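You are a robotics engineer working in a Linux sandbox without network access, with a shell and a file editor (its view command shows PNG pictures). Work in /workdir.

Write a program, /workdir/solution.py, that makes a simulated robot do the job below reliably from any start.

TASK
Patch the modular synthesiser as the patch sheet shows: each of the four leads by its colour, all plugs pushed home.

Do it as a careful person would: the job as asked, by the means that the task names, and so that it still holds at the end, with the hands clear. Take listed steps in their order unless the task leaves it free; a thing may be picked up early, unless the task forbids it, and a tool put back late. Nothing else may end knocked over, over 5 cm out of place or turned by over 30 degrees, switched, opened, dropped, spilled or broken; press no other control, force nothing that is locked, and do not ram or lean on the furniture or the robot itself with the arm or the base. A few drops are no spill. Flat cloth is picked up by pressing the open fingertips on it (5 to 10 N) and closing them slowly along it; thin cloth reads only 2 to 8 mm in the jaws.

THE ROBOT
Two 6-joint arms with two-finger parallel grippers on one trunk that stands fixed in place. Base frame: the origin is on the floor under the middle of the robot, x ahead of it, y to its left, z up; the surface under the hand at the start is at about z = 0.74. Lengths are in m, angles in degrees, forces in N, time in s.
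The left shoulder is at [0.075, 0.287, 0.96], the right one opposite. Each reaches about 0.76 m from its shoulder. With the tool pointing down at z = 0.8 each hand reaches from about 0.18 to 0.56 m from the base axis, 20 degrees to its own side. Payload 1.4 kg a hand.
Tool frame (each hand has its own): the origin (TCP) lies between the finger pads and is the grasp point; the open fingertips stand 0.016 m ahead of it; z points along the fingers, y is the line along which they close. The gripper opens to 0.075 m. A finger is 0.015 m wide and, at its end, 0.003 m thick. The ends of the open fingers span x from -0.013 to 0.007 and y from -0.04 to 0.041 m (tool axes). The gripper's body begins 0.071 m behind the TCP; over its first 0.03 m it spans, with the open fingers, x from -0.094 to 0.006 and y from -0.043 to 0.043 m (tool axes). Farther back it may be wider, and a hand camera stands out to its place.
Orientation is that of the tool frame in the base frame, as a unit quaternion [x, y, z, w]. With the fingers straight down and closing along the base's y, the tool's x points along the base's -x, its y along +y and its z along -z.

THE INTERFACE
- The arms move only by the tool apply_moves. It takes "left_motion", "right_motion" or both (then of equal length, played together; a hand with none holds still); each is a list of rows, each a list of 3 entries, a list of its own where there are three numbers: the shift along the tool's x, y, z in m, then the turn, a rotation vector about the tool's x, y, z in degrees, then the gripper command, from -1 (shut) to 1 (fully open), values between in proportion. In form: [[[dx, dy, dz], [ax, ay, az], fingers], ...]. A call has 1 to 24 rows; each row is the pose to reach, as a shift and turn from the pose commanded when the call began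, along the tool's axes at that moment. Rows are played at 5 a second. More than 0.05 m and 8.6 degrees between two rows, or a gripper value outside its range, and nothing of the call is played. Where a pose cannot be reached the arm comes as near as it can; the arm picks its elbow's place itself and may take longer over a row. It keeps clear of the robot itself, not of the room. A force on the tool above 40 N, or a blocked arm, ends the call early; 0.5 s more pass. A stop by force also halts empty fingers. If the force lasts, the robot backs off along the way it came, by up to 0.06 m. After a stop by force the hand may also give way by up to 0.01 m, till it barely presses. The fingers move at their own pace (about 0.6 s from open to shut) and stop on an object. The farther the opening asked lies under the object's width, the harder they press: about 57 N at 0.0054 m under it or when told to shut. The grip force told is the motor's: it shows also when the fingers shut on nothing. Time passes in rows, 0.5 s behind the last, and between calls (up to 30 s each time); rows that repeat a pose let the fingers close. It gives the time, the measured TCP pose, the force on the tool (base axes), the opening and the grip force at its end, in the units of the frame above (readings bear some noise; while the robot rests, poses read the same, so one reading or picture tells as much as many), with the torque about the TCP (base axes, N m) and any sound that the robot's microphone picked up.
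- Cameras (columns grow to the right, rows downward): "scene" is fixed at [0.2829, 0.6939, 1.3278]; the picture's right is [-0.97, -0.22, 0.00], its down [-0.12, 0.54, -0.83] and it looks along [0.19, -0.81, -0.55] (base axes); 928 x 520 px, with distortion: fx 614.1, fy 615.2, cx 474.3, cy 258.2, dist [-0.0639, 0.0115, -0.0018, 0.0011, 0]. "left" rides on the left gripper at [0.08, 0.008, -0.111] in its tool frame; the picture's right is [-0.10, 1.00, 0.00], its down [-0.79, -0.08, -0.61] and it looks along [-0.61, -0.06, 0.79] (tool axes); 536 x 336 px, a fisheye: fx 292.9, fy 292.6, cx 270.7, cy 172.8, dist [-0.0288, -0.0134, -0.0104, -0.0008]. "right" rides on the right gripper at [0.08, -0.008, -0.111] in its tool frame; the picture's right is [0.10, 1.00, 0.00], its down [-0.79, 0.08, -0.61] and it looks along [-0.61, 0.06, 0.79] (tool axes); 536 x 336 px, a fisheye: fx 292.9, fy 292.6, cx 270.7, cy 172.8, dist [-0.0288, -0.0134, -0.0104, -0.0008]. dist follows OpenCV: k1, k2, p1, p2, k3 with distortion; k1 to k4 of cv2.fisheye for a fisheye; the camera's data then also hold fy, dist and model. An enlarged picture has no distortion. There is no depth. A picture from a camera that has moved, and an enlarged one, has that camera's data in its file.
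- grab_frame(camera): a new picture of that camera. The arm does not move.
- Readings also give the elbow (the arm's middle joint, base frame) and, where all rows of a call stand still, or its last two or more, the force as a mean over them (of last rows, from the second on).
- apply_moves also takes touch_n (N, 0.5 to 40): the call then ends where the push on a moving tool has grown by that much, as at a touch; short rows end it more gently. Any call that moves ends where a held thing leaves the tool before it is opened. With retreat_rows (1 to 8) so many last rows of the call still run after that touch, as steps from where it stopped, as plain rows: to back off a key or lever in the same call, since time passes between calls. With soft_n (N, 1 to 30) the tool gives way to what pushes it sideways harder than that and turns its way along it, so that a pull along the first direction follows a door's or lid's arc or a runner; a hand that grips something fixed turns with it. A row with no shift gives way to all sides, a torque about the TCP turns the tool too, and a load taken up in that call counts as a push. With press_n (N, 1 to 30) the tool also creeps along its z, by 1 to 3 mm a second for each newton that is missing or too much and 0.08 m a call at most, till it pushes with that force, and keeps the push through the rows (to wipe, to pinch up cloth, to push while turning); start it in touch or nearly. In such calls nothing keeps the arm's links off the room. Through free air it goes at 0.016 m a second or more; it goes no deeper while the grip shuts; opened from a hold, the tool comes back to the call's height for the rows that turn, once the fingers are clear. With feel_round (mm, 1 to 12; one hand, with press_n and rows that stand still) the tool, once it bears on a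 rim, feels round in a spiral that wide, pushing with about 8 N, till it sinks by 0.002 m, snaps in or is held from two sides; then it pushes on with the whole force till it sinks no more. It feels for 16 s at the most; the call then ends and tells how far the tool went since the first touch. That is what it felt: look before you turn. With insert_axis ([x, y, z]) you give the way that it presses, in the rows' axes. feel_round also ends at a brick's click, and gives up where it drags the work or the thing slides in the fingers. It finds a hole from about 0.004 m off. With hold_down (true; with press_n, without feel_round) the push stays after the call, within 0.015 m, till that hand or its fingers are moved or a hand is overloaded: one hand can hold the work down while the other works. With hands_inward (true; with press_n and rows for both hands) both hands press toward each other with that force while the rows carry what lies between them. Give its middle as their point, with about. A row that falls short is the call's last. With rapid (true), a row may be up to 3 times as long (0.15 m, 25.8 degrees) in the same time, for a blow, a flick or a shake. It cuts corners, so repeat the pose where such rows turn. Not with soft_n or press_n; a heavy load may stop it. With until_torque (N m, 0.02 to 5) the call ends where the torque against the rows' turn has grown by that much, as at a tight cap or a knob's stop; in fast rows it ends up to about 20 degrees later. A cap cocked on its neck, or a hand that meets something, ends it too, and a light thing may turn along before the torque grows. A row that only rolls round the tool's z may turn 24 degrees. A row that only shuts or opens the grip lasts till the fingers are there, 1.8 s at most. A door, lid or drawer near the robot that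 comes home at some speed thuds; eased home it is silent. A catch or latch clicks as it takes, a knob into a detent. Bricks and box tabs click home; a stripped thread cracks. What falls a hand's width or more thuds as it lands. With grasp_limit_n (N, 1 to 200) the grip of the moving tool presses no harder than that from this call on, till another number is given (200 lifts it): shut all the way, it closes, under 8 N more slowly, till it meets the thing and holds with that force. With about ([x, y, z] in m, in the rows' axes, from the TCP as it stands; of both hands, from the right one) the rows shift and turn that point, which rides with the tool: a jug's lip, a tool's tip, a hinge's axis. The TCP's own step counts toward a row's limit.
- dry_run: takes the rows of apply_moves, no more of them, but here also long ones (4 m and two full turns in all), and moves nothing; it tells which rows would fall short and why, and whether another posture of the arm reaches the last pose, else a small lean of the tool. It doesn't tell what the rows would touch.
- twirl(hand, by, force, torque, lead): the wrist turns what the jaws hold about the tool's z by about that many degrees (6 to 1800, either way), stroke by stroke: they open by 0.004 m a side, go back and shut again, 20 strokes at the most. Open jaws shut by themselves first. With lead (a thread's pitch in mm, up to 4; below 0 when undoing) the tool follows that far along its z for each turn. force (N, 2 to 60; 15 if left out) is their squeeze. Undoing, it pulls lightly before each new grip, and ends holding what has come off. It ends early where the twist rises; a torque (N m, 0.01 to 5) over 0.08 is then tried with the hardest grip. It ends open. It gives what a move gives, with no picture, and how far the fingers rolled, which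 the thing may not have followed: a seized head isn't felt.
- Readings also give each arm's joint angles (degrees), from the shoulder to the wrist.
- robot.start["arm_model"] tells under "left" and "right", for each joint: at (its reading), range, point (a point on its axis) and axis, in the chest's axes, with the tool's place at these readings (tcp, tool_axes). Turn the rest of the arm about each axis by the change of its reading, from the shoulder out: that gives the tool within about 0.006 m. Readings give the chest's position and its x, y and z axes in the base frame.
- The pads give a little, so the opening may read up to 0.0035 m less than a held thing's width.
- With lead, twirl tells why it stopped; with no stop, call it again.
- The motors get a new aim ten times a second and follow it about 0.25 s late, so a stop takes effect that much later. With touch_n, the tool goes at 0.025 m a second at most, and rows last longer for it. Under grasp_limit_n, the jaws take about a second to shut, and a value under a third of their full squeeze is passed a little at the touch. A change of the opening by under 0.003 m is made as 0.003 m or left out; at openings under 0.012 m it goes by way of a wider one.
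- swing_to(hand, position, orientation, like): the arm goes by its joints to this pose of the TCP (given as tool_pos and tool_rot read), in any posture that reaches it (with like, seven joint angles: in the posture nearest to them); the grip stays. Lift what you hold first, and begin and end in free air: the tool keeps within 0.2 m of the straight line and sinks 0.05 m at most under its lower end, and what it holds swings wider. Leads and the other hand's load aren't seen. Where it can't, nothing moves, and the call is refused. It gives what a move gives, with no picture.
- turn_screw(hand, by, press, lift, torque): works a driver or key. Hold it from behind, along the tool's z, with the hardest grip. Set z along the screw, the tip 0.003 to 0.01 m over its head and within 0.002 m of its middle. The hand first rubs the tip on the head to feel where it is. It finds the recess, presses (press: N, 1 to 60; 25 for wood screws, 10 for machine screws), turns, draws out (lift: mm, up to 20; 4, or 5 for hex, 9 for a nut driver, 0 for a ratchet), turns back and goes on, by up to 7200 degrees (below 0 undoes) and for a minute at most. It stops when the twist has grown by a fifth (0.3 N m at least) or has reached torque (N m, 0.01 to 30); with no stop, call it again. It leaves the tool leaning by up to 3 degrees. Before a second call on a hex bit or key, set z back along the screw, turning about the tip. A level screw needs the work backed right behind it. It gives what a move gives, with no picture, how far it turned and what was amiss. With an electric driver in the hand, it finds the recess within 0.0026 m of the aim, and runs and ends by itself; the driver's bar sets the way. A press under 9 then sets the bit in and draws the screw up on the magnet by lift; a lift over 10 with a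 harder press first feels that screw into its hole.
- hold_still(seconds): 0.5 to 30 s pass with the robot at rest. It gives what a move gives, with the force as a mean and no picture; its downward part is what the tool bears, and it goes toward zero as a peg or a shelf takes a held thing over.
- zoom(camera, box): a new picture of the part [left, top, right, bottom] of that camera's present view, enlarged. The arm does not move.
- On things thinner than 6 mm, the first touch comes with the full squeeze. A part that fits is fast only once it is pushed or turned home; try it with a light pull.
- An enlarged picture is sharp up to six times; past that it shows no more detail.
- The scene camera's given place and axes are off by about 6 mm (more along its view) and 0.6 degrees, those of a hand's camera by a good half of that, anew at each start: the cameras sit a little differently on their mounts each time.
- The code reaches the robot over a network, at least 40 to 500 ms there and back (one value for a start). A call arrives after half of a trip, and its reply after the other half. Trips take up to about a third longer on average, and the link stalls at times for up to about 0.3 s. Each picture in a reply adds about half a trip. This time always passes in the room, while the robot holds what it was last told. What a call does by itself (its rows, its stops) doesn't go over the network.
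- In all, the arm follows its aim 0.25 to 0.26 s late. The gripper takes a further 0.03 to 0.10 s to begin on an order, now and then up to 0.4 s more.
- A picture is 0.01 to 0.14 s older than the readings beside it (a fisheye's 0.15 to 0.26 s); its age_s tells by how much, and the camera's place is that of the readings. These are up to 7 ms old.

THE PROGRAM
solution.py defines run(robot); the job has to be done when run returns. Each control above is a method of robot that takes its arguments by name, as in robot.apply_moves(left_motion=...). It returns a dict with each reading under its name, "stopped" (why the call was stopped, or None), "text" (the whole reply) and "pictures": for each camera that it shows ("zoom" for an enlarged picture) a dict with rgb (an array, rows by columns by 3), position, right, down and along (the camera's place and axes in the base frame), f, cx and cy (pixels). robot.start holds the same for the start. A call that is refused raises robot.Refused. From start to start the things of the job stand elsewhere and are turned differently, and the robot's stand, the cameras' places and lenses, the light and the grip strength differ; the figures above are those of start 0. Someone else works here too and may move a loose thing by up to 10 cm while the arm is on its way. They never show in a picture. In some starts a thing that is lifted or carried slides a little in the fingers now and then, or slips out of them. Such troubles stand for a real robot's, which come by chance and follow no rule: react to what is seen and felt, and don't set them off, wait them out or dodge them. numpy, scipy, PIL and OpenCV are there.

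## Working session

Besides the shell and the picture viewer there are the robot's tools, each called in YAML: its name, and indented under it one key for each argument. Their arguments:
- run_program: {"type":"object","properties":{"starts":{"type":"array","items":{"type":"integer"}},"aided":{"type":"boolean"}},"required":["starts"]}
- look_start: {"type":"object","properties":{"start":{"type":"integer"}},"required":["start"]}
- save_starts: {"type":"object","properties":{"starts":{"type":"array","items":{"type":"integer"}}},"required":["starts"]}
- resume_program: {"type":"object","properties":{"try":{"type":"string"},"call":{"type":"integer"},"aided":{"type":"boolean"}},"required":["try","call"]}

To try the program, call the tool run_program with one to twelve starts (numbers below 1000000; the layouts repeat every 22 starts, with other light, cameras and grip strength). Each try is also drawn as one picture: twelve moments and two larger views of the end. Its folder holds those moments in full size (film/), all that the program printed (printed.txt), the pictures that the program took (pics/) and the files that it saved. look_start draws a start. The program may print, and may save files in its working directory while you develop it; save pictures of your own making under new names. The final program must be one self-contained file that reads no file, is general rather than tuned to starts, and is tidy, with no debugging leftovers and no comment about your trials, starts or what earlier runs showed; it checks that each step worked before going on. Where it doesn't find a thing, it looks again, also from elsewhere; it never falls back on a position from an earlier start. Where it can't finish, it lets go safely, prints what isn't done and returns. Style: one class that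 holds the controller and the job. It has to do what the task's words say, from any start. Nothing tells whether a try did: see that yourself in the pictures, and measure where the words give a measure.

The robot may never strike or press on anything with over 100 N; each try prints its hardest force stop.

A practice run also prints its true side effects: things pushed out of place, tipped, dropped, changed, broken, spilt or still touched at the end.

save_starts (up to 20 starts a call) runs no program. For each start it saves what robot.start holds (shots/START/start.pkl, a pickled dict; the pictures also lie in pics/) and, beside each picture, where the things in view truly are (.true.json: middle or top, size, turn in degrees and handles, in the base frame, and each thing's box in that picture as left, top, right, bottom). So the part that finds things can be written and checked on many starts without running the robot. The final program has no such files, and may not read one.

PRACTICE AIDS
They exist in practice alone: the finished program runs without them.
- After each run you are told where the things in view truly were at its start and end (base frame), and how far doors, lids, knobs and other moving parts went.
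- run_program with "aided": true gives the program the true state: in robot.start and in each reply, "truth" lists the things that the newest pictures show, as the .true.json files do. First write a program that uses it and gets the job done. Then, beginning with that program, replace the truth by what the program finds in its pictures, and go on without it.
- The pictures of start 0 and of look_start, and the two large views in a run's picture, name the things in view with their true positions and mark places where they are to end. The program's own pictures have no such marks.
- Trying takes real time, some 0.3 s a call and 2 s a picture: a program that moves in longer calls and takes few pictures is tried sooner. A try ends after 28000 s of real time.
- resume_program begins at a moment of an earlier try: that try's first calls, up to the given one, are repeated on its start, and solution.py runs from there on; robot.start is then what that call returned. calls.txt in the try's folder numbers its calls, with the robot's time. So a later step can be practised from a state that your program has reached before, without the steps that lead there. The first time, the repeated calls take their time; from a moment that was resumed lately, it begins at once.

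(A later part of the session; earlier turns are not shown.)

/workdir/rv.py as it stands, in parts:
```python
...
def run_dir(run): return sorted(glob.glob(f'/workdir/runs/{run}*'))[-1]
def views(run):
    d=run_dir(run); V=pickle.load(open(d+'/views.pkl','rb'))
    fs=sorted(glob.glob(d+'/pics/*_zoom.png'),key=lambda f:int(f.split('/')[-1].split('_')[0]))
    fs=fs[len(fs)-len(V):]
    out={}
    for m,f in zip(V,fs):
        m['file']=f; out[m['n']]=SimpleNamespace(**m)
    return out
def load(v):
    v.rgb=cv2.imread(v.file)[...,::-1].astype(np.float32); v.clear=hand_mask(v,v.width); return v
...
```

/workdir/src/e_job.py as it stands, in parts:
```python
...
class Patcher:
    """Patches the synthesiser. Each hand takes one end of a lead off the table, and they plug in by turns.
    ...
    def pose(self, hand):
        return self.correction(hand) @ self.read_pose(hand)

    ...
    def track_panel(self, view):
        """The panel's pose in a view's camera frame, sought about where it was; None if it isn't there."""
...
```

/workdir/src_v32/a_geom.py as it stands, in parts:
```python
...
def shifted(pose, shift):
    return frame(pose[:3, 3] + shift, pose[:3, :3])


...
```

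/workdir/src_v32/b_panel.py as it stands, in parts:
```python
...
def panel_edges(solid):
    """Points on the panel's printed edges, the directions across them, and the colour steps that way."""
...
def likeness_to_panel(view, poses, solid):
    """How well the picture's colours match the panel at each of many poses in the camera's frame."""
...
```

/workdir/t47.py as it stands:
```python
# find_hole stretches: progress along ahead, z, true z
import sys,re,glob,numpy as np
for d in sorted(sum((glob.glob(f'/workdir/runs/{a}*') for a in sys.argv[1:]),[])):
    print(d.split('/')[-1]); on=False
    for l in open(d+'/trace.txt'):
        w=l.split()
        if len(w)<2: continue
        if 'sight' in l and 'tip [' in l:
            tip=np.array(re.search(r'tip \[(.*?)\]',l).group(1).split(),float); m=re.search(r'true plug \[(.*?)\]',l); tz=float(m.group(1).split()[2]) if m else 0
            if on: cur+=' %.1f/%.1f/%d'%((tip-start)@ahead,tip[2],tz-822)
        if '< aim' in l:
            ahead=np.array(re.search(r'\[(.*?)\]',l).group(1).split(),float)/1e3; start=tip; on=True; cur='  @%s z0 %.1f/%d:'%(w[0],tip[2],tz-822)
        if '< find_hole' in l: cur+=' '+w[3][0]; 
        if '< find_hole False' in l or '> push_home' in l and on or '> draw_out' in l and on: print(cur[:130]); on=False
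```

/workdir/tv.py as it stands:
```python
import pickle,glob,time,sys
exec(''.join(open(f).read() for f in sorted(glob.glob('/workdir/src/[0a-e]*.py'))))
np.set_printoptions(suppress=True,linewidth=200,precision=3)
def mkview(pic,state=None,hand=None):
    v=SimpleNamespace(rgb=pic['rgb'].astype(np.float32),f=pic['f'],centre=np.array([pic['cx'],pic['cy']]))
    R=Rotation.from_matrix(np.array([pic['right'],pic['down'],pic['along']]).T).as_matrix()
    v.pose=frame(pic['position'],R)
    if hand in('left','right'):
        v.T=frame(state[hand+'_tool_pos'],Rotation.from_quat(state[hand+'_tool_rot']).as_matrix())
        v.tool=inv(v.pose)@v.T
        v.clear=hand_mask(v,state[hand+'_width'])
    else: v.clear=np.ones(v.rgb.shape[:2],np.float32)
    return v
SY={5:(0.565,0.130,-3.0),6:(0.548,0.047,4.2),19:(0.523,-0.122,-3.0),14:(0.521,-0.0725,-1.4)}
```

```bash
cd /workdir && cat > t49.py <<'EOF'
# does track_panel lock on wrongly when the synth has moved?
exec(open('rv.py').read().split("if __name__")[0])
import re
rng=np.random.default_rng(1)
for run in sys.argv[1:]:
    V=views(run); L=open(run_dir(run)+'/trace.txt').read().split('\n')
    ns=[int(L[i+1].split()[0]) for i,l in enumerate(L[:-2]) if ' mv ' in l and 'sight True' in L[i+1] and 'tip [' in L[i+1]]
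    for n in ns[:8:2]:
        v=load(V[n]); j=Patcher.__new__(Patcher); j.panel=v.panel
        true=v.pose@j.track_panel(v); out=[]
        pts,_,_=panel_edges(True)
        def info(p):
            return '%.2f'%likeness_to_panel(v,p[None],True)[0]
        out.append('ok '+info(inv(v.pose)@true))
        for sh in ([0,0.015],[0,0.03],[0,-0.03],[0,0.06],[0,-0.06],[0.033,0.015],[-0.02,0],[0.03,0],[0,0.09],[0,-0.09],[0.06,0.05]):
            j.panel=shifted(v.panel,[*sh,0]); p=j.track_panel(v)
            e=None if p is None else norm((v.pose@p)[:3,3]-true[:3,3])
            out.append('-' if p is None else 'ok' if e<0.003 else '%.0f(%s)'%(e*1e3,info(p)))
        print(run,n,*out,flush=True)
EOF
time python t49.py 032_start129 032_start139
```

```text
032_start129 90 ok 0.75 ok ok 25(0.59) 5(0.73) 6(0.77) ok ok ok - - 20(0.69)
032_start129 194 ok 0.79 ok ok ok ok ok ok ok ok - - -
032_start129 308 ok 0.59 ok - ok - - 36(0.50) ok ok - - 80(0.03)
032_start129 423 ok 0.59 4(0.65) 4(0.65) 30(0.19) - - - 4(0.65) ok - - -
032_start139 66 ok 0.70 ok ok - - - - ok - - - -
032_start139 426 ok 0.66 12(0.59) ok 6(0.71) - - 6(0.72) ok ok - - -
032_start139 627 ok 0.61 ok ok ok - - ok ok ok - - -
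032_start139 762 ok 0.63 ok ok ok - - ok 4(0.62) - - - -
real	1m23.426s
user	1m18.703s
sys	0m4.291s
```

run_program:
  starts: [220,222,223,225,226,228,229,230]
  aided: false

```text
start 220: the program ran to its end; ended at 776 s after 679 calls; force stops 0; side effects: none; picture: runs/035_start220/film.png
truly, at the start (base frame, m): red synthesiser lead middle [0.455, 0.061, 0.743]; red patch plug middle [0.366, 0.03, 0.745], turned -57.0 degrees; red patch plug middle [0.39, -0.007, 0.745], turned -58.0 degrees; yellow synthesiser lead middle [0.523, -0.347, 0.743]; yellow patch plug middle [0.456, -0.281, 0.745], turned -121.0 degrees; yellow patch plug middle [0.433, -0.319, 0.745], turned -121.0 degrees; green synthesiser lead middle [0.534, 0.27, 0.743]; green patch plug middle [0.443, 0.244, 0.745], turned -60.0 degrees; green patch plug middle [0.465, 0.206, 0.745], turned -60.0 degrees; blue synthesiser lead middle [0.403, -0.079, 0.743]; blue patch plug middle [0.324, -0.027, 0.745], turned -110.0 degrees; blue patch plug middle [0.309, -0.069, 0.745], turned -110.0 degrees; oscillator knob middle [0.576, 0.106, 0.805], turned to -0.0 degrees (shut -135.0, open 135.0); filter knob middle [0.573, 0.047, 0.805], turned to -0.0 degrees (shut -135.0, open 135.0); wave knob middle [0.57, -0.013, 0.805], turned to -0.0 degrees (shut -135.0, open 135.0); modular synthesiser middle [0.548, -0.012, 0.77], turned -93.0 degrees
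truly, at the end (base frame, m): red synthesiser lead middle [0.565, 0.07, 0.882]; red patch plug middle [0.542, 0.123, 0.808], turned 86.0 degrees; red patch plug middle [0.54, 0.063, 0.808], turned -130.0 degrees; yellow synthesiser lead middle [0.555, 0.034, 0.877]; yellow patch plug middle [0.506, 0.05, 0.808], turned 101.0 degrees; yellow patch plug middle [0.536, 0.003, 0.808], turned -122.0 degrees; green synthesiser lead middle [0.543, -0.133, 0.872]; green patch plug middle [0.497, -0.13, 0.808], turned 144.0 degrees; green patch plug middle [0.532, -0.086, 0.808], turned -110.0 degrees; blue synthesiser lead middle [0.554, -0.038, 0.885]; blue patch plug middle [0.531, -0.117, 0.808], turned -63.0 degrees; blue patch plug middle [0.538, 0.033, 0.808], turned 64.0 degrees; amplifier knob middle [0.564, -0.133, 0.805], turned to -0.0 degrees (shut -135.0, open 135.0); oscillator knob middle [0.576, 0.106, 0.805], turned to -0.0 degrees (shut -135.0, open 135.0); envelope knob middle [0.567, -0.073, 0.805], turned to -0.0 degrees (shut -135.0, open 135.0); filter knob middle [0.573, 0.047, 0.805], turned to -0.0 degrees (shut -135.0, open 135.0)
truly, parts that move: oscillator knob turns from -135 (shut) to 135 (open) degrees: -0 at the start, -0 to -0 on the way, -0 at the end; filter knob turns from -135 (shut) to 135 (open) degrees: -0 at the start, -0 to -0 on the way, -0 at the end; wave knob turns from -135 (shut) to 135 (open) degrees: -0 at the start, -0 to -0 on the way, -0 at the end; amplifier knob turns from -135 (shut) to 135 (open) degrees: -0 at the start, -0 to -0 on the way, -0 at the end; envelope knob turns from -135 (shut) to 135 (open) degrees: -0 at the start, -0 to -0 on the way, -0 at the end
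calls 679 real 1928

start 222: the program ran to its end; ended at 601 s after 524 calls; force stops 0; side effects: none; picture: runs/035_start222/film.png
truly, at the start (base frame, m): red synthesiser lead middle [0.389, 0.161, 0.744]; red patch plug middle [0.31, 0.114, 0.746], turned -45.0 degrees; red patch plug middle [0.329, 0.09, 0.745], turned -54.0 degrees; yellow synthesiser lead middle [0.39, -0.243, 0.743]; yellow patch plug middle [0.302, -0.276, 0.745], turned -56.0 degrees; yellow patch plug middle [0.327, -0.313, 0.745], turned -56.0 degrees; green synthesiser lead middle [0.368, 0.192, 0.744]; green patch plug middle [0.287, 0.238, 0.745], turned -105.0 degrees; green patch plug middle [0.274, 0.2, 0.745], turned -108.0 degrees; blue synthesiser lead middle [0.351, 0.058, 0.743]; blue patch plug middle [0.257, 0.055, 0.745], turned -75.0 degrees; blue patch plug middle [0.268, 0.013, 0.745], turned -75.0 degrees; oscillator knob middle [0.552, 0.098, 0.805], turned to -0.0 degrees (shut -135.0, open 135.0); filter knob middle [0.553, 0.038, 0.805], turned to -0.0 degrees (shut -135.0, open 135.0); wave knob middle [0.553, -0.022, 0.805], turned to -0.0 degrees (shut -135.0, open 135.0); modular synthesiser middle [0.531, -0.022, 0.77], turned -90.0 degrees
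truly, at the end (base frame, m): red synthesiser lead middle [0.537, 0.096, 0.888]; red patch plug middle [0.518, 0.113, 0.808], turned -94.0 degrees; red patch plug middle [0.519, 0.053, 0.808], turned 99.0 degrees; yellow synthesiser lead middle [0.545, 0.024, 0.856]; yellow patch plug middle [0.486, 0.038, 0.808], turned 93.0 degrees; yellow patch plug middle [0.519, -0.007, 0.808], turned -73.0 degrees; green synthesiser lead middle [0.518, -0.127, 0.891]; green patch plug middle [0.487, -0.142, 0.808], turned 175.0 degrees; green patch plug middle [0.519, -0.097, 0.808], turned -114.0 degrees; blue synthesiser lead middle [0.559, -0.049, 0.859]; blue patch plug middle [0.519, 0.023, 0.808], turned -116.0 degrees; blue patch plug middle [0.52, -0.127, 0.808], turned 45.0 degrees; amplifier knob middle [0.554, -0.142, 0.805], turned to -0.0 degrees (shut -135.0, open 135.0); oscillator knob middle [0.552, 0.098, 0.805], turned to -0.0 degrees (shut -135.0, open 135.0); envelope knob middle [0.553, -0.082, 0.805], turned to -0.0 degrees (shut -135.0, open 135.0); filter knob middle [0.553, 0.038, 0.805], turned to -0.0 degrees (shut -135.0, open 135.0)
truly, parts that move: oscillator knob turns from -135 (shut) to 135 (open) degrees: -0 at the start, -0 to -0 on the way, -0 at the end; filter knob turns from -135 (shut) to 135 (open) degrees: -0 at the start, -0 to -0 on the way, -0 at the end; wave knob turns from -135 (shut) to 135 (open) degrees: -0 at the start, -0 to -0 on the way, -0 at the end; amplifier knob turns from -135 (shut) to 135 (open) degrees: -0 at the start, -0 to -0 on the way, -0 at the end; envelope knob turns from -135 (shut) to 135 (open) degrees: -0 at the start, -0 to -0 on the way, -0 at the end
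calls 524 real 1415

start 223: the program ran to its end; ended at 641 s after 506 calls; force stops 0; side effects: none; picture: runs/035_start223/film.png
truly, at the start (base frame, m): red synthesiser lead middle [0.376, 0.058, 0.743]; red patch plug middle [0.305, 0.12, 0.745], turned -118.0 degrees; red patch plug middle [0.284, 0.081, 0.745], turned -118.0 degrees; yellow synthesiser lead middle [0.483, -0.211, 0.743]; yellow patch plug middle [0.389, -0.222, 0.745], turned -69.0 degrees; yellow patch plug middle [0.405, -0.263, 0.745], turned -69.0 degrees; green synthesiser lead middle [0.361, 0.276, 0.743]; green patch plug middle [0.268, 0.268, 0.745], turned -71.0 degrees; green patch plug middle [0.282, 0.226, 0.745], turned -71.0 degrees; blue synthesiser lead middle [0.476, -0.046, 0.743]; blue patch plug middle [0.386, -0.073, 0.745], turned -60.0 degrees; blue patch plug middle [0.408, -0.111, 0.745], turned -60.0 degrees; amplifier knob middle [0.554, -0.143, 0.805], turned to 0.0 degrees (shut -135.0, open 135.0); envelope knob middle [0.556, -0.083, 0.805], turned to 0.0 degrees (shut -135.0, open 135.0); wave knob middle [0.559, -0.023, 0.805], turned to 0.0 degrees (shut -135.0, open 135.0); oscillator knob middle [0.565, 0.096, 0.805], turned to 0.0 degrees (shut -135.0, open 135.0)
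truly, at the end (base frame, m): red synthesiser lead middle [0.548, 0.075, 0.891]; red patch plug middle [0.529, 0.053, 0.808], turned -180.0 degrees; red patch plug middle [0.532, 0.113, 0.808], turned -116.0 degrees; yellow synthesiser lead middle [0.534, 0.033, 0.886]; yellow patch plug middle [0.526, -0.007, 0.808], turned 3.0 degrees; yellow patch plug middle [0.495, 0.04, 0.808], turned -33.0 degrees; green synthesiser lead middle [0.52, -0.127, 0.89]; green patch plug middle [0.487, -0.14, 0.808], turned 174.0 degrees; green patch plug middle [0.522, -0.097, 0.808], turned -119.0 degrees; blue synthesiser lead middle [0.55, -0.034, 0.829]; blue patch plug middle [0.52, -0.127, 0.808], turned -82.0 degrees; blue patch plug middle [0.528, 0.023, 0.808], turned -26.0 degrees; amplifier knob middle [0.554, -0.143, 0.805], turned to 0.0 degrees (shut -135.0, open 135.0); envelope knob middle [0.556, -0.083, 0.805], turned to 0.0 degrees (shut -135.0, open 135.0); oscillator knob middle [0.565, 0.096, 0.805], turned to 0.0 degrees (shut -135.0, open 135.0); wave knob middle [0.559, -0.023, 0.805], turned to 0.0 degrees (shut -135.0, open 135.0)
truly, parts that move: amplifier knob turns from -135 (shut) to 135 (open) degrees: 0 at the start, 0 to 0 on the way, 0 at the end; envelope knob turns from -135 (shut) to 135 (open) degrees: 0 at the start, 0 to 0 on the way, 0 at the end; wave knob turns from -135 (shut) to 135 (open) degrees: 0 at the start, 0 to 0 on the way, 0 at the end; oscillator knob turns from -135 (shut) to 135 (open) degrees: 0 at the start, 0 to 0 on the way, 0 at the end; filter knob turns from -135 (shut) to 135 (open) degrees: 0 at the start, 0 to 0 on the way, 0 at the end
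calls 506 real 1438

start 225: the program ran to its end; ended at 562 s after 520 calls; force stops 0; side effects: none; picture: runs/035_start225/film.png
truly, at the start (base frame, m): red synthesiser lead middle [0.408, 0.205, 0.743]; red patch plug middle [0.314, 0.199, 0.745], turned -73.0 degrees; red patch plug middle [0.327, 0.157, 0.745], turned -73.0 degrees; yellow synthesiser lead middle [0.446, -0.12, 0.743]; yellow patch plug middle [0.355, -0.096, 0.745], turned -91.0 degrees; yellow patch plug middle [0.354, -0.14, 0.745], turned -91.0 degrees; green synthesiser lead middle [0.442, 0.314, 0.743]; green patch plug middle [0.374, 0.38, 0.745], turned -120.0 degrees; green patch plug middle [0.352, 0.342, 0.745], turned -120.0 degrees; blue synthesiser lead middle [0.441, 0.066, 0.743]; blue patch plug middle [0.348, 0.076, 0.745], turned -83.0 degrees; blue patch plug middle [0.353, 0.033, 0.745], turned -83.0 degrees; filter knob middle [0.59, 0.189, 0.805], turned to -0.0 degrees (shut -135.0, open 135.0); oscillator knob middle [0.593, 0.249, 0.805], turned to -0.0 degrees (shut -135.0, open 135.0); wave knob middle [0.587, 0.129, 0.805], turned to -0.0 degrees (shut -135.0, open 135.0); modular synthesiser middle [0.565, 0.13, 0.77], turned -93.0 degrees
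truly, at the end (base frame, m): red synthesiser lead middle [0.597, 0.247, 0.853]; red patch plug middle [0.557, 0.265, 0.808], turned -92.0 degrees; red patch plug middle [0.555, 0.205, 0.808], turned 125.0 degrees; yellow synthesiser lead middle [0.55, 0.177, 0.892]; yellow patch plug middle [0.552, 0.145, 0.808], turned -67.0 degrees; yellow patch plug middle [0.521, 0.191, 0.808], turned 13.0 degrees; green synthesiser lead middle [0.547, 0.025, 0.89]; green patch plug middle [0.514, 0.011, 0.808], turned 173.0 degrees; green patch plug middle [0.549, 0.055, 0.808], turned -118.0 degrees; blue synthesiser lead middle [0.585, 0.108, 0.845]; blue patch plug middle [0.548, 0.025, 0.808], turned -86.0 degrees; blue patch plug middle [0.554, 0.175, 0.808], turned 41.0 degrees; oscillator knob middle [0.59, 0.249, 0.805], turned to -0.0 degrees (shut -135.0, open 135.0); filter knob middle [0.588, 0.189, 0.805], turned to -0.0 degrees (shut -135.0, open 135.0); wave knob middle [0.586, 0.129, 0.805], turned to -0.0 degrees (shut -135.0, open 135.0); modular synthesiser middle [0.564, 0.13, 0.77], turned -92.0 degrees
truly, parts that move: filter knob turns from -135 (shut) to 135 (open) degrees: -0 at the start, -0 to -0 on the way, -0 at the end; oscillator knob turns from -135 (shut) to 135 (open) degrees: -0 at the start, -0 to -0 on the way, -0 at the end; wave knob turns from -135 (shut) to 135 (open) degrees: -0 at the start, -0 to -0 on the way, -0 at the end; envelope knob turns from -135 (shut) to 135 (open) degrees: -0 at the start, -0 to -0 on the way, -0 at the end; amplifier knob turns from -135 (shut) to 135 (open) degrees: -0 at the start, -0 to -0 on the way, -0 at the end
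calls 520 real 1370

start 226: the program ran to its end; ended at 706 s after 580 calls; force stops 0; side effects: none; picture: runs/035_start226/film.png
truly, at the start (base frame, m): red synthesiser lead middle [0.48, 0.154, 0.743]; red patch plug middle [0.387, 0.171, 0.745], turned -58.0 degrees; red patch plug middle [0.41, 0.134, 0.745], turned -58.0 degrees; yellow synthesiser lead middle [0.418, -0.131, 0.743]; yellow patch plug middle [0.324, -0.12, 0.745], turned -83.0 degrees; yellow patch plug middle [0.33, -0.164, 0.745], turned -83.0 degrees; green synthesiser lead middle [0.405, 0.313, 0.743]; green patch plug middle [0.312, 0.298, 0.745], turned -67.0 degrees; green patch plug middle [0.33, 0.258, 0.745], turned -67.0 degrees; blue synthesiser lead middle [0.466, -0.038, 0.743]; blue patch plug middle [0.382, 0.002, 0.745], turned -102.0 degrees; blue patch plug middle [0.373, -0.041, 0.745], turned -102.0 degrees; oscillator knob middle [0.561, 0.168, 0.805], turned to 0.0 degrees (shut -135.0, open 135.0); filter knob middle [0.565, 0.108, 0.805], turned to 0.0 degrees (shut -135.0, open 135.0); amplifier knob middle [0.579, -0.071, 0.805], turned to 0.0 degrees (shut -135.0, open 135.0); envelope knob middle [0.574, -0.011, 0.805], turned to 0.0 degrees (shut -135.0, open 135.0)
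truly, at the end (base frame, m): red synthesiser lead middle [0.521, 0.163, 0.858]; red patch plug middle [0.527, 0.182, 0.808], turned -18.0 degrees; red patch plug middle [0.53, 0.122, 0.808], turned 41.0 degrees; yellow synthesiser lead middle [0.533, 0.093, 0.89]; yellow patch plug middle [0.534, 0.062, 0.808], turned -60.0 degrees; yellow patch plug middle [0.499, 0.105, 0.808], turned 4.0 degrees; green synthesiser lead middle [0.565, -0.058, 0.868]; green patch plug middle [0.54, -0.028, 0.808], turned -108.0 degrees; green patch plug middle [0.51, -0.075, 0.808], turned 53.0 degrees; blue synthesiser lead middle [0.562, 0.024, 0.864]; blue patch plug middle [0.542, -0.058, 0.808], turned 46.0 degrees; blue patch plug middle [0.532, 0.092, 0.808], turned -45.0 degrees; oscillator knob middle [0.561, 0.169, 0.805], turned to -0.0 degrees (shut -135.0, open 135.0); filter knob middle [0.565, 0.109, 0.805], turned to -0.0 degrees (shut -135.0, open 135.0); amplifier knob middle [0.577, -0.071, 0.805], turned to -0.0 degrees (shut -135.0, open 135.0); wave knob middle [0.569, 0.049, 0.805], turned to -0.0 degrees (shut -135.0, open 135.0)
truly, parts that move: oscillator knob turns from -135 (shut) to 135 (open) degrees: 0 at the start, 0 to 0 on the way, -0 at the end; filter knob turns from -135 (shut) to 135 (open) degrees: 0 at the start, 0 to 0 on the way, -0 at the end; amplifier knob turns from -135 (shut) to 135 (open) degrees: 0 at the start, 0 to 0 on the way, -0 at the end; envelope knob turns from -135 (shut) to 135 (open) degrees: 0 at the start, 0 to 0 on the way, -0 at the end; wave knob turns from -135 (shut) to 135 (open) degrees: 0 at the start, 0 to 0 on the way, -0 at the end
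calls 580 real 1732

start 228: the program ran to its end; ended at 681 s after 555 calls; force stops 0; side effects: none; picture: runs/035_start228/film.png
truly, at the start (base frame, m): red synthesiser lead middle [0.392, 0.062, 0.743]; red patch plug middle [0.304, 0.028, 0.745], turned -55.0 degrees; red patch plug middle [0.329, -0.008, 0.745], turned -55.0 degrees; yellow synthesiser lead middle [0.498, -0.1, 0.743]; yellow patch plug middle [0.406, -0.08, 0.746], turned -88.0 degrees; yellow patch plug middle [0.407, -0.125, 0.745], turned -88.0 degrees; green synthesiser lead middle [0.384, 0.24, 0.743]; green patch plug middle [0.29, 0.25, 0.745], turned -83.0 degrees; green patch plug middle [0.296, 0.207, 0.745], turned -83.0 degrees; blue synthesiser lead middle [0.415, -0.089, 0.747]; blue patch plug middle [0.328, -0.082, 0.745], turned -89.0 degrees; blue patch plug middle [0.329, -0.126, 0.745], turned -89.0 degrees; amplifier knob middle [0.562, -0.133, 0.805], turned to 0.0 degrees (shut -135.0, open 135.0); envelope knob middle [0.568, -0.073, 0.805], turned to 0.0 degrees (shut -135.0, open 135.0); wave knob middle [0.574, -0.013, 0.805], turned to 0.0 degrees (shut -135.0, open 135.0); modular synthesiser middle [0.552, -0.011, 0.77], turned -96.0 degrees
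truly, at the end (base frame, m): red synthesiser lead middle [0.594, 0.099, 0.869]; red patch plug middle [0.553, 0.124, 0.808], turned -105.0 degrees; red patch plug middle [0.548, 0.065, 0.808], turned 41.0 degrees; yellow synthesiser lead middle [0.573, 0.043, 0.865]; yellow patch plug middle [0.541, 0.005, 0.808], turned -115.0 degrees; yellow patch plug middle [0.513, 0.053, 0.808], turned -27.0 degrees; green synthesiser lead middle [0.527, -0.114, 0.891]; green patch plug middle [0.495, -0.126, 0.808], turned 172.0 degrees; green patch plug middle [0.532, -0.085, 0.808], turned -119.0 degrees; blue synthesiser lead middle [0.575, -0.035, 0.85]; blue patch plug middle [0.53, -0.114, 0.808], turned -101.0 degrees; blue patch plug middle [0.544, 0.035, 0.808], turned 76.0 degrees; amplifier knob middle [0.562, -0.133, 0.805], turned to 0.0 degrees (shut -135.0, open 135.0); oscillator knob middle [0.586, 0.106, 0.805], turned to 0.0 degrees (shut -135.0, open 135.0); envelope knob middle [0.568, -0.073, 0.805], turned to 0.0 degrees (shut -135.0, open 135.0); filter knob middle [0.58, 0.046, 0.805], turned to 0.0 degrees (shut -135.0, open 135.0)
truly, parts that move: amplifier knob turns from -135 (shut) to 135 (open) degrees: 0 at the start, 0 to 0 on the way, 0 at the end; envelope knob turns from -135 (shut) to 135 (open) degrees: 0 at the start, 0 to 0 on the way, 0 at the end; wave knob turns from -135 (shut) to 135 (open) degrees: 0 at the start, 0 to 0 on the way, 0 at the end; oscillator knob turns from -135 (shut) to 135 (open) degrees: 0 at the start, 0 to 0 on the way, 0 at the end; filter knob turns from -135 (shut) to 135 (open) degrees: 0 at the start, 0 to 0 on the way, 0 at the end
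calls 555 real 1566

start 229: the program ran to its end; ended at 885 s after 577 calls; force stops 0; side effects: none; picture: runs/035_start229/film.png
truly, at the start (base frame, m): red synthesiser lead middle [0.436, -0.03, 0.743]; red patch plug middle [0.344, -0.049, 0.745], turned -65.0 degrees; red patch plug middle [0.362, -0.088, 0.745], turned -65.0 degrees; yellow synthesiser lead middle [0.418, -0.26, 0.743]; yellow patch plug middle [0.332, -0.22, 0.745], turned -101.0 degrees; yellow patch plug middle [0.323, -0.264, 0.745], turned -101.0 degrees; green synthesiser lead middle [0.377, 0.083, 0.743]; green patch plug middle [0.283, 0.096, 0.745], turned -84.0 degrees; green patch plug middle [0.288, 0.053, 0.745], turned -84.0 degrees; blue synthesiser lead middle [0.472, -0.159, 0.743]; blue patch plug middle [0.382, -0.132, 0.745], turned -93.0 degrees; blue patch plug middle [0.379, -0.176, 0.745], turned -93.0 degrees; amplifier knob middle [0.563, -0.208, 0.805], turned to -0.0 degrees (shut -135.0, open 135.0); envelope knob middle [0.564, -0.148, 0.805], turned to -0.0 degrees (shut -135.0, open 135.0); oscillator knob middle [0.569, 0.032, 0.805], turned to -0.0 degrees (shut -135.0, open 135.0); filter knob middle [0.568, -0.028, 0.805], turned to -0.0 degrees (shut -135.0, open 135.0)
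truly, at the end (base frame, m): red synthesiser lead middle [0.564, 0.027, 0.885]; red patch plug middle [0.534, -0.012, 0.808], turned -7.0 degrees; red patch plug middle [0.536, 0.048, 0.808], turned -13.0 degrees; yellow synthesiser lead middle [0.559, -0.046, 0.851]; yellow patch plug middle [0.501, -0.026, 0.808], turned 87.0 degrees; yellow patch plug middle [0.533, -0.072, 0.808], turned -132.0 degrees; green synthesiser lead middle [0.525, -0.191, 0.892]; green patch plug middle [0.496, -0.206, 0.808], turned 164.0 degrees; green patch plug middle [0.53, -0.162, 0.808], turned -120.0 degrees; blue synthesiser lead middle [0.573, -0.115, 0.849]; blue patch plug middle [0.529, -0.192, 0.808], turned -129.0 degrees; blue patch plug middle [0.533, -0.042, 0.808], turned -18.0 degrees; amplifier knob middle [0.563, -0.208, 0.805], turned to 0.0 degrees (shut -135.0, open 135.0); envelope knob middle [0.565, -0.148, 0.805], turned to 0.0 degrees (shut -135.0, open 135.0); wave knob middle [0.566, -0.088, 0.805], turned to 0.0 degrees (shut -135.0, open 135.0); modular synthesiser middle [0.544, -0.087, 0.77], turned -92.0 degrees
truly, parts that move: amplifier knob turns from -135 (shut) to 135 (open) degrees: -0 at the start, -0 to -0 on the way, 0 at the end; envelope knob turns from -135 (shut) to 135 (open) degrees: -0 at the start, -0 to -0 on the way, 0 at the end; oscillator knob turns from -135 (shut) to 135 (open) degrees: -0 at the start, -0 to -0 on the way, 0 at the end; filter knob turns from -135 (shut) to 135 (open) degrees: -0 at the start, -0 to -0 on the way, 0 at the end; wave knob turns from -135 (shut) to 135 (open) degrees: -0 at the start, -0 to -0 on the way, 0 at the end
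calls 577 real 1912

start 230: the program ran to its end; ended at 656 s after 568 calls; force stops 0; side effects: none; picture: runs/035_start230/film.png
truly, at the start (base frame, m): red synthesiser lead middle [0.512, 0.12, 0.743]; red patch plug middle [0.419, 0.133, 0.745], turned -85.0 degrees; red patch plug middle [0.422, 0.094, 0.745], turned -89.0 degrees; yellow synthesiser lead middle [0.443, -0.056, 0.743]; yellow patch plug middle [0.348, -0.06, 0.745], turned -74.0 degrees; yellow patch plug middle [0.36, -0.102, 0.745], turned -74.0 degrees; green synthesiser lead middle [0.397, 0.276, 0.743]; green patch plug middle [0.302, 0.273, 0.745], turned -74.0 degrees; green patch plug middle [0.314, 0.23, 0.745], turned -74.0 degrees; blue synthesiser lead middle [0.389, 0.054, 0.743]; blue patch plug middle [0.3, 0.081, 0.745], turned -94.0 degrees; blue patch plug middle [0.297, 0.037, 0.745], turned -93.0 degrees; oscillator knob middle [0.573, 0.217, 0.805], turned to -0.0 degrees (shut -135.0, open 135.0); filter knob middle [0.577, 0.157, 0.805], turned to -0.0 degrees (shut -135.0, open 135.0); amplifier knob middle [0.587, -0.023, 0.805], turned to -0.0 degrees (shut -135.0, open 135.0); wave knob middle [0.58, 0.097, 0.805], turned to -0.0 degrees (shut -135.0, open 135.0)
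truly, at the end (base frame, m): red synthesiser lead middle [0.588, 0.202, 0.86]; red patch plug middle [0.541, 0.17, 0.808], turned -136.0 degrees; red patch plug middle [0.537, 0.23, 0.808], turned -27.0 degrees; yellow synthesiser lead middle [0.538, 0.13, 0.895]; yellow patch plug middle [0.509, 0.153, 0.808], turned 26.0 degrees; yellow patch plug middle [0.544, 0.11, 0.808], turned -38.0 degrees; green synthesiser lead middle [0.569, -0.014, 0.86]; green patch plug middle [0.549, 0.02, 0.808], turned -110.0 degrees; green patch plug middle [0.519, -0.027, 0.808], turned 130.0 degrees; blue synthesiser lead middle [0.567, 0.063, 0.884]; blue patch plug middle [0.552, -0.009, 0.808], turned 142.0 degrees; blue patch plug middle [0.542, 0.14, 0.808], turned -114.0 degrees; oscillator knob middle [0.572, 0.217, 0.805], turned to -0.0 degrees (shut -135.0, open 135.0); filter knob middle [0.575, 0.157, 0.805], turned to -0.0 degrees (shut -135.0, open 135.0); wave knob middle [0.579, 0.097, 0.805], turned to -0.0 degrees (shut -135.0, open 135.0); modular synthesiser middle [0.557, 0.096, 0.77], turned -87.0 degrees
truly, parts that move: oscillator knob turns from -135 (shut) to 135 (open) degrees: -0 at the start, -0 to -0 on the way, -0 at the end; filter knob turns from -135 (shut) to 135 (open) degrees: -0 at the start, -0 to -0 on the way, -0 at the end; amplifier knob turns from -135 (shut) to 135 (open) degrees: -0 at the start, -0 to -0 on the way, -0 at the end; wave knob turns from -135 (shut) to 135 (open) degrees: -0 at the start, -0 to -0 on the way, -0 at the end; envelope knob turns from -135 (shut) to 135 (open) degrees: -0 at the start, -0 to -0 on the way, -0 at the end
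calls 568 real 1563
```

```bash
cd /workdir && ls runs/035_start220 && python sm.py 035 | cut -c1-210; cat runs/035*/printed.txt | grep -v "^calls"
```

```text
calls.txt
film
film.png
lag.pkl
pics
printed.txt
solution.py
states.pkl
trace.txt
views.pkl
035_start220
 R@20 rB cl cr  LEAN!@95  LEAN!@96  LEAN!@98  LEAN!@99 cl  LEAN!@124  LEAN!@127 cr | r@154 t h1 e0 n14 22/3.5 ok . g-0.1 | l@199 t h1 e0 n2 16/0 ok . g-0.2 
 B@225 rB cl | l@278 t h1 e0 n1 12/0 ok . g-0.0 | r@300 t h1 e0 n3 19/0.0 ok . g-0.1 
 Y@327 rB cl cr  LEAN!@402  LEAN!@405 cl | r@432 t h1 e0 n2 16/0 ok . g-0.2 | l@461 t h1 e0 n2 16/0 ok . g0.1 
 G@485 lB cr cl  LEAN!@560  LEAN!@563 cr | l@590 t h2 e0 n8 19/-2.0 ok . g-0.2 | r@648 t h1 e0 n2 16/0 ok . g-0.0 
035_start222
 R@20 lC cr cl | r@108 t h1 e3 n8 19/-2.0 ok . g-0.1 | l@151 t h1 e0 n1 12/0 ok . g-0.1 
 B@184 lB cr | l@238 t h1 e0 n2 16/0 ok . g-0.0 | r@269 t h1 e0 n3 19/0.0 ok . g-0.0 
 Y@296 rB cl | r@349 t h1 e0 n2 16/0 ok . g-0.1 | l@374 t h1 e0 n2 16/0 ok . g0.1 
 G@406 lB cr | l@459 t h1 e0 n1 12/0 ok . g-0.1 | r@491 t h1 e0 n4 19/2.0 ok . g0.2 
035_start223
 R@20 lB cr | r@73 t h1 e0 n2 16/0 ok . g-0.1 | l@98 t h1 e0 n2 16/0 ok . g-0.1 
 B@132 rB cl cr!@205  | l@229 t h1 e0 n1 12/0 ok . g-0.0 | r@249 t h1 e0 n2 16/0 ok . g-0.1 
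 Y@277 rB cl cr | r@353 t h1 e0 n2 16/0 ok . g-0.2 | l@376 t h1 e0 n1 12/0 ok . g0.1 
 G@401 lB cr | l@455 t h1 e0 n2 16/0 ok . g-0.1 | r@478 t h1 e0 n1 12/0 ok . g-0.1 
035_start225
 R@20 lB cr | r@73 t h1 e0 n6 19/2.0 ok . g0.1 | l@98 t h1 e0 n10 19/-2.0 ok . g-0.1 
 B@128 rB UNHOOK@148 cl cr | l@232 t h1 e0 n14 22/3.5 ok . g-0.1 | r@269 t h1 e0 n4 19/2.0 ok . g0.1 
 Y@295 rB cl | r@348 t h1 e0 n2 16/0 ok . g-0.1 | l@377 t h1 e0 n2 16/0 ok . g0.0 
 G@409 lB cr | l@466 t h1 e0 n2 16/0 ok . g-0.2 | r@489 t h1 e0 n2 16/0 ok . g-0.0 
035_start226
 R@21 lB UNHOOK@41 cr cl | r@124 t h1 e0 n4 19/2.0 ok . g0.2 | l@149 t h1 e0 n3 19/0.0 ok . g-0.1 
 B@172 rB SNAG@200 UNHOOK@200 cl cr | l@310 t h1 e0 n1 12/0 ok . g-0.1 | r@332 t h1 e0 n1 12/0 ok . g-0.1 
 Y@355 rB cl | r@408 t h1 e0 n14 22/3.5 ok . g-0.1 | l@447 t h1 e0 n2 16/0 ok . g0.1 
 G@469 lB cr | l@522 t h1 e0 n2 16/0 ok . g-0.1 | r@549 t h1 e0 n2 16/0 ok . g-0.0 
035_start228
 R@21 lB cr | r@74 t h1 e0 n4 19/2.0 ok . g0.1 | l@101 t h1 e0 n4 19/2.0 ok . g-0.0 
 B@129 rB cl cr | l@206 t h1 e0 n14 22/3.5 ok . g-0.1 | r@249 t h1 e0 n1 12/0 ok . g-0.1 
 Y@280 rB cl cr  LEAN!@356  LEAN!@359 cr | r@385 t h1 e0 n1 12/0 ok . g-0.2 | l@413 t h1 e0 n2 16/0 ok . g0.1 
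 G@445 lB cr | l@498 t h1 e0 n2 16/0 ok . g-0.1 | r@519 t h1 e0 n3 19/0.0 ok . g-0.0 
035_start229
 R@20 rB cl cr | r@96 t h1 e0 n3 19/0.0 ok . g-0.0 | l@120 t h1 e0 n3 19/0.0 ok . g-0.0 
 B@145 rB cl cr | l@221 t h1 e0 n14 22/3.5 ok . g-0.1 | r@258 t h1 e0 n2 16/0 ok . g-0.1 
 Y@282 rB cl cr  LEAN!@360  LEAN!@363 cl | r@390 t h1 e0 n14 22/3.5 ok . g-0.2 | l@425 t h1 e0 n7 19/0.0 ok . g0.1 
 G@456 lB cr | l@509 t h1 e0 n14 22/3.5 ok . g-0.2 | r@544 t h1 e0 n2 16/0 ok . g0.2 
035_start230
 R@21 lC cr cl | r@97 t h1 e0 n7 19/0.0 ok . g-0.1 | l@127 t h1 e0 n3 19/0.0 ok . g-0.1 
 B@158 lB cr | l@212 t h1 e0 n4 19/2.0 ok . g0.1 | r@239 t h1 e0 n3 19/0.0 ok . g0.0 
 Y@270 rB UNHOOK@290 cl cr!@365  | r@389 t h1 e0 n3 19/0.0 ok . g-0.2 | l@415 t h1 e0 n6 19/2.0 ok . g0.2 
 G@449 lB cr | l@503 t h1 e0 n3 19/0.0 ok . g-0.1 | r@527 t h1 e0 n8 19/-2.0 ok . g0.0 
```

View /workdir/runs/035_start220/film.png

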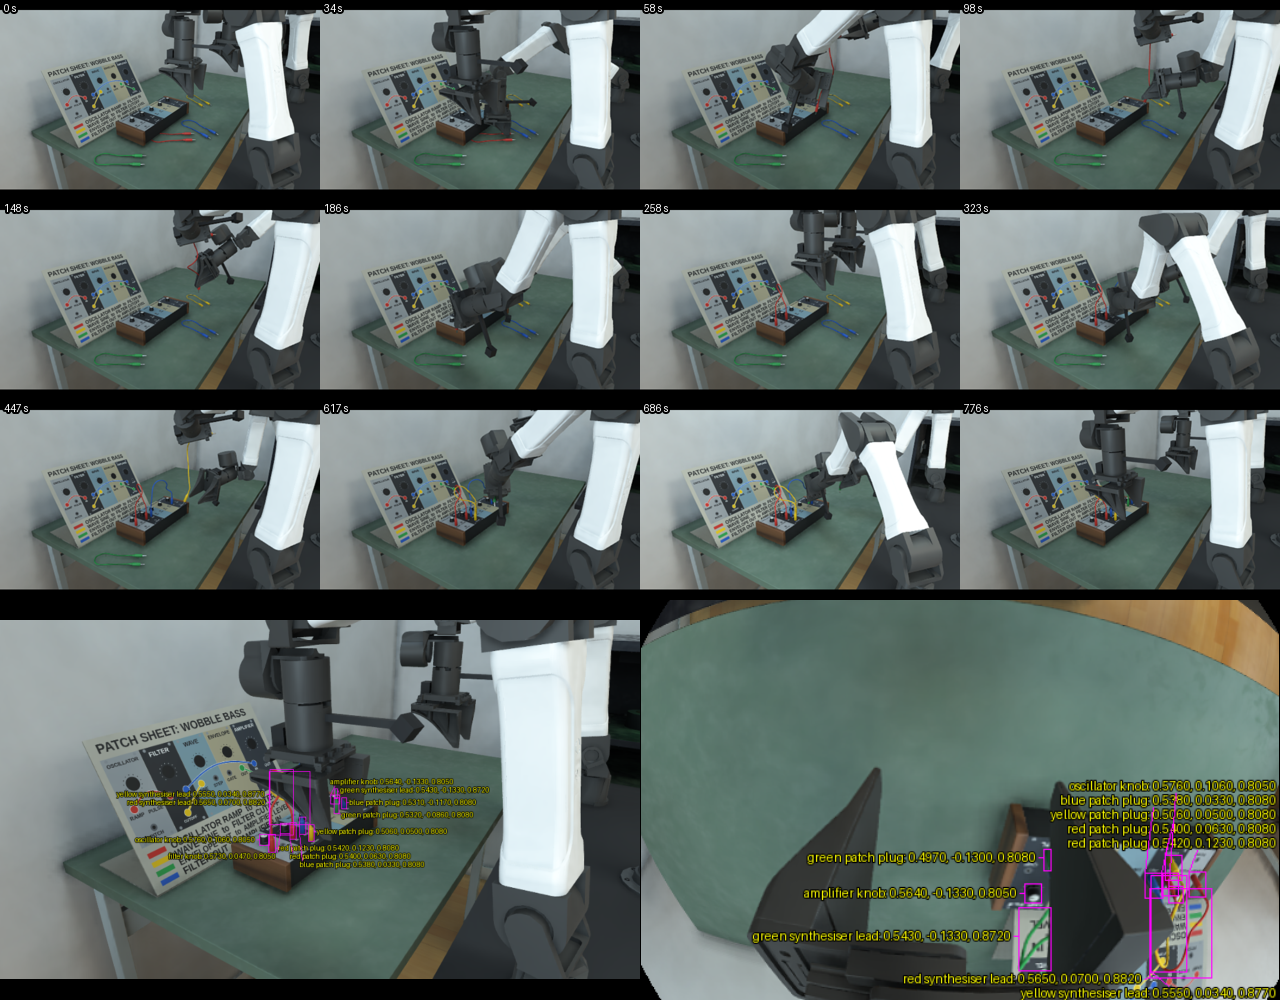

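```bash
cd /workdir && python t45.py 035 | tr '|' '\n' | sed 's/035_start/\n/' | cut -c1-50 | paste - - - | cut -c1-160; python t47.py 035 | awk 'NF>6 || /start/' | cut -c1-130
```

```text
	220 l95(-40,23) a10 d3.2>-1.2 l23>21 BAD 	 r96(10,37) a13 d5.6>5.6 l37>37 BAD 
 l125(-90,27) a12 d2.6>0.4 l27>29 	 r154(80,27) a11 d3.1>4.5 l27>28 	 r277(table) a11 d-0.0>0.9 l30>29 
 l278(-100,23) a11 d3.3>1.1 l23>21 	 l402(-40,23) a8 d1.2>-3.4 l23>23 BAD 	 r403(70,27) a12 d5.0>6.6 l27>29 
 l432(-110,27) a12 d1.0>1.8 l27>31 	 r560(40,23) a10 d0.6>-1.4 l23>25 BAD 	 l561(-80,27) a12 d3.3>3.1 l27>32 
 r590(10,27) a12 d0.4>1.5 l27>29		222 r107(100,27) a12 d2.4>4.9 l27>25 
 l108(-80,27) a11 d1.1>1.5 l27>33 	 l237(table) a9 d0.6>1.3 l28>29 	 r238(110,27) a11 d5.3>7.5 l27>26 
 r348(table) a12 d0.5>1.6 l28>28 	 l349(-80,27) a11 d3.1>4.9 l27>23 	 l458(table) a10 d-0.5>1.4 l28>28 
 r459(40,27) a13 d1.3>2.5 l27>25		223 l72(table) a11 d0.4>1.1 l29>29 
 r73(30,27) a12 d3.1>5.2 l27>26 	 FAIL@205(50,27) 	 l228(-30,27) a11 d1.4>1.5 l27>25 
 r229(10,27) a10 d5.2>7.0 l27>28 	 l352(-40,27) a12 d1.6>3.3 l27>25 	 r353(100,27) a13 d4.3>6.1 l27>26 
 l454(table) a10 d0.6>1.2 l29>29 	 r455(40,27) a12 d1.6>4.7 l27>24	
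225 l72(table) a10 d-0.3>1.4 l31>29 	 r73(40,23) a10 d1.4>2.3 l23>19 	 l231(-70,23) a11 d3.5>4.3 l23>20 
 r232(80,27) a10 d4.6>5.4 l27>32 	 r347(table) a10 d1.0>1.2 l28>29 	 l348(-40,27) a12 d2.0>3.7 l27>25 
 l465(table) a10 d0.4>1.5 l30>29 	 r466(40,27) a11 d3.4>4.5 l27>25	
226 r123(90,27) a10 d1.4>2.5 l27>28 	 l124(-90,27) a14 d5.9>6.5 l27>35 	 l309(-40,27) a10 d2.0>0.6 l27>25 
 r310(100,27) a10 d2.1>-0.3 l27>23 	 r407(table) a12 d1.1>1.3 l28>29 	 l408(-40,27) a11 d4.0>2.6 l27>25 
 l521(table) a10 d0.3>1.5 l29>28 	 r522(110,27) a10 d4.4>6.8 l27>25	
228 l73(table) a11 d0.7>1.3 l28>29 	 r74(110,27) a12 d4.2>6.5 l27>26 	 l205(-100,27) a13 d1.7>3.1 l27>26 
 r206(70,27) a12 d6.5>6.8 l27>30 	 l355(-40,27) a12 d1.6>3.1 l27>25 	 r356(40,27) a12 d1.3>-4.2 l27>37 BAD 
 r385(90,27) a12 d6.0>6.9 l27>28 	 l497(table) a11 d0.2>1.5 l30>28 	 r498(40,23) a12 d1.7>2.5 l23>20
	229 l95(-40,23) a13 d4.2>3.3 l23>20 	 r96(100,27) a11 d3.1>5.3 l27>26 
 l220(-70,27) a13 d2.9>1.9 l27>25 	 r221(80,27) a12 d4.5>6.0 l27>30 	 l360(-40,23) a11 d1.5>-0.7 l23>20 BAD 
 r361(80,23) a12 d1.6>2.7 l23>24 	 l390(-90,27) a11 d1.4>1.3 l27>32 	 l508(table) a10 d0.5>1.3 l28>29 
 r509(40,27) a12 d2.5>4.7 l27>26		230 r96(40,27) a11 d2.5>5.3 l27>26 
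 l97(-70,27) a11 d2.0>4.8 l27>28 	 l211(table) a11 d0.2>1.4 l30>29 	 r212(70,23) a15 d2.9>5.9 l23>21 
 FAIL@365(50,27) 	 l388(-40,27) a9 d1.8>2.6 l27>25 	 r389(10,27) a11 d1.5>3.1 l27>29 
 l502(table) a10 d0.1>1.3 l30>29 	 r503(40,27) a10 d5.5>6.9 l27>23	
035_start220
  @167 z0 0.8/-822: -0.4/-1.1/-822 2.7/-1.3/-822 4.5/-3.3/-822 T 4.2/-3.9/-822 3.5/-6.2/-822
  @209 z0 1.7/-822: -0.9/-0.2/-822 3.9/-4.6/-822 T 3.5/-8.0/-822
  @310 z0 1.6/-822: 0.2/-0.1/-822 4.9/-3.4/-822 T 4.8/-4.6/-822
  @445 z0 2.2/-822: 0.7/-0.2/-822 4.6/-4.0/-822 T 4.3/-5.0/-822
  @469 z0 4.9/-822: -0.3/-0.2/-822 3.0/-3.6/-822 T 2.8/-4.9/-822
  @603 z0 0.2/-822: -0.4/-0.2/-822 3.2/-0.3/-822 6.7/-0.2/-822 12.2/-0.2/-822 F
  @624 z0 5.1/-822: 0.0/-0.2/-822 4.1/-3.2/-822 T 4.0/-4.4/-822 3.9/-7.6/-822
  @658 z0 1.7/-822: 0.3/-0.1/-822 3.4/-4.7/-822 T 3.0/-7.9/-822
035_start222
  @123 z0 4.3/-822: -3.5/-0.0/-822 0.3/-0.1/-822 2.9/-3.2/-822 T 1.9/-3.3/-822 0.8/-4.2/-822 2.1/-4.7/-822
  @167 z0 1.9/-822: -2.2/-0.3/-822 3.7/-1.1/-822 3.7/-4.6/-822 T 3.6/-4.9/-822
  @253 z0 1.9/-822: 0.4/-0.2/-822 3.3/-4.6/-822 T 3.0/-6.6/-822
  @279 z0 3.6/-822: 1.4/-0.8/-822 2.8/-3.8/-822 T 2.2/-6.9/-822
  @358 z0 1.4/-822: 0.1/-0.2/-822 3.5/-3.7/-822 T 3.4/-4.8/-822
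  @388 z0 2.6/-822: -1.3/0.6/-822 4.1/-1.5/-822 4.7/-3.6/-822 T 3.6/-4.9/-822
  @474 z0 -0.2/-822: 0.1/-0.2/-822 2.1/-0.2/-822 5.7/-4.5/-822 T 5.4/-6.3/-822
  @501 z0 2.9/-822: -0.6/-0.1/-822 2.7/-3.4/-822 T 2.3/-4.6/-822
035_start223
  @82 z0 3.0/-822: -0.1/-0.0/-822 3.0/-4.5/-822 T 2.0/-7.3/-822
  @114 z0 1.5/-822: -0.8/-0.2/-822 4.1/-1.7/-822 4.3/-4.7/-822 T 4.3/-5.0/-822
  @261 z0 2.2/-822: -0.2/-0.4/-822 3.6/-3.9/-822 T 3.5/-6.5/-822
  @386 z0 3.2/-822: -0.7/0.1/-822 3.6/-4.0/-822 T 3.1/-6.1/-822
  @462 z0 6.0/-822: -0.5/-0.2/-822 2.3/-3.9/-822 T 2.2/-5.0/-822
  @486 z0 5.0/-822: 1.3/-1.9/-822 1.9/-5.0/-822 T 0.9/-7.8/-822
035_start225
  @241 z0 0.9/-822: -1.1/-0.9/-822 3.6/-2.9/-822 T 3.5/-5.5/-822
  @277 z0 4.5/-822: 0.5/-0.7/-822 2.6/-3.7/-822 T 2.8/-4.7/-822
  @359 z0 -0.2/-822: -0.5/-0.2/-822 3.1/-0.5/-822 4.8/-4.2/-822 T 4.0/-7.9/-822
  @393 z0 2.7/-822: 0.1/-0.0/-822 4.5/-3.1/-822 T 4.3/-4.9/-822
  @473 z0 4.8/-822: 1.3/-2.1/-822 2.0/-4.8/-822 T 2.1/-7.0/-822
  @499 z0 3.6/-822: 0.1/0.2/-822 3.4/-4.0/-822 T 2.5/-7.5/-822
035_start226
  @131 z0 4.4/-822: -1.3/-0.2/-822 2.9/-4.0/-822 T 2.6/-5.0/-822
  @317 z0 5.3/-822: -1.1/-0.2/-822 1.1/-5.5/-822 T 0.5/-8.0/-822
  @340 z0 3.9/-822: 1.2/0.2/-822 1.8/-7.4/-822 T 1.3/-8.8/-822
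  @417 z0 1.7/-822: 0.5/-0.2/-822 4.0/-3.5/-822 T 3.8/-4.2/-822 2.4/-6.9/-822
  @533 z0 1.5/-822: -0.4/-0.2/-822 4.6/-4.4/-822 T 4.5/-7.7/-822
  @559 z0 1.9/-822: -1.2/-0.1/-822 4.4/-3.7/-822 T 3.9/-4.6/-822
035_start228
  @81 z0 6.2/-822: 1.4/-1.3/-822 2.4/-3.8/-822 T 2.4/-4.3/-822 1.4/-7.8/-822
  @111 z0 1.4/-822: 0.4/-0.2/-822 4.3/-3.8/-822 T 4.6/-4.7/-822
  @217 z0 1.5/-822: -0.9/0.0/-822 3.7/-0.9/-822 4.9/-3.6/-822 T 4.5/-3.8/-822 4.1/-4.7/-822
  @263 z0 1.1/-822: -1.7/-0.2/-822 2.2/-0.2/-822 4.9/-4.1/-822 T 4.8/-4.7/-822
  @398 z0 1.1/-822: -0.0/-0.2/-822 3.9/-4.3/-822 T 3.7/-7.0/-822
  @427 z0 2.9/-822: -0.6/0.1/-822 3.2/-3.9/-822 T 2.9/-4.4/-822 2.0/-7.7/-822
  @533 z0 3.5/-822: -0.3/-1.0/-822 3.6/-3.9/-822 T 3.3/-5.9/-822
035_start229
  @103 z0 5.2/-822: -0.2/0.1/-822 2.5/-4.2/-822 T 1.6/-4.6/-822
  @128 z0 3.3/-822: -1.6/-1.3/-822 1.9/-4.9/-822 T 1.4/-5.9/-822
  @228 z0 4.3/-822: 0.1/0.1/-822 4.3/-3.0/-822 T 3.7/-3.6/-822 3.2/-5.1/-822
  @266 z0 4.9/-822: 1.2/-1.6/-822 1.9/-4.4/-822 T 1.8/-6.3/-822
  @397 z0 5.3/-822: -1.2/-1.3/-822 1.8/-4.9/-822 T 1.0/-6.2/-822
  @435 z0 2.4/-822: -0.5/-0.2/-822 3.1/-3.9/-822 T 3.0/-4.7/-822
  @516 z0 4.5/-822: 0.5/-0.7/-822 2.3/-3.6/-822 T 2.1/-4.7/-822
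  @556 z0 3.5/-822: 2.3/-0.8/-822 3.5/-4.4/-822 T 3.0/-8.0/-822
035_start230
  @106 z0 2.4/-822: 1.7/-0.5/-822 3.4/-3.6/-822 T 3.4/-5.6/-822
  @139 z0 1.4/-822: -0.4/-0.2/-822 3.8/-0.2/-822 6.9/-4.3/-822 T 6.5/-7.6/-822
  @219 z0 3.3/-822: -0.1/-0.1/-822 3.3/-3.3/-822 T 2.9/-4.1/-822 2.9/-4.9/-822
  @251 z0 0.6/-822: -1.0/-1.8/-822 3.7/-2.1/-822 3.6/-6.4/-822 T 3.0/-7.4/-822
  @398 z0 0.9/-822: 0.2/-0.2/-822 2.7/-3.9/-822 T 2.6/-5.1/-822
  @427 z0 1.6/-822: 0.1/0.7/-822 4.6/-2.6/-822 T 4.3/-4.3/-822 4.0/-5.9/-822
  @510 z0 3.4/-822: -0.6/-0.2/-822 4.4/-3.8/-822 T 4.1/-4.8/-822
  @541 z0 2.7/-822: 0.1/-0.8/-822 2.6/-4.3/-822 T 1.9/-5.3/-822
```

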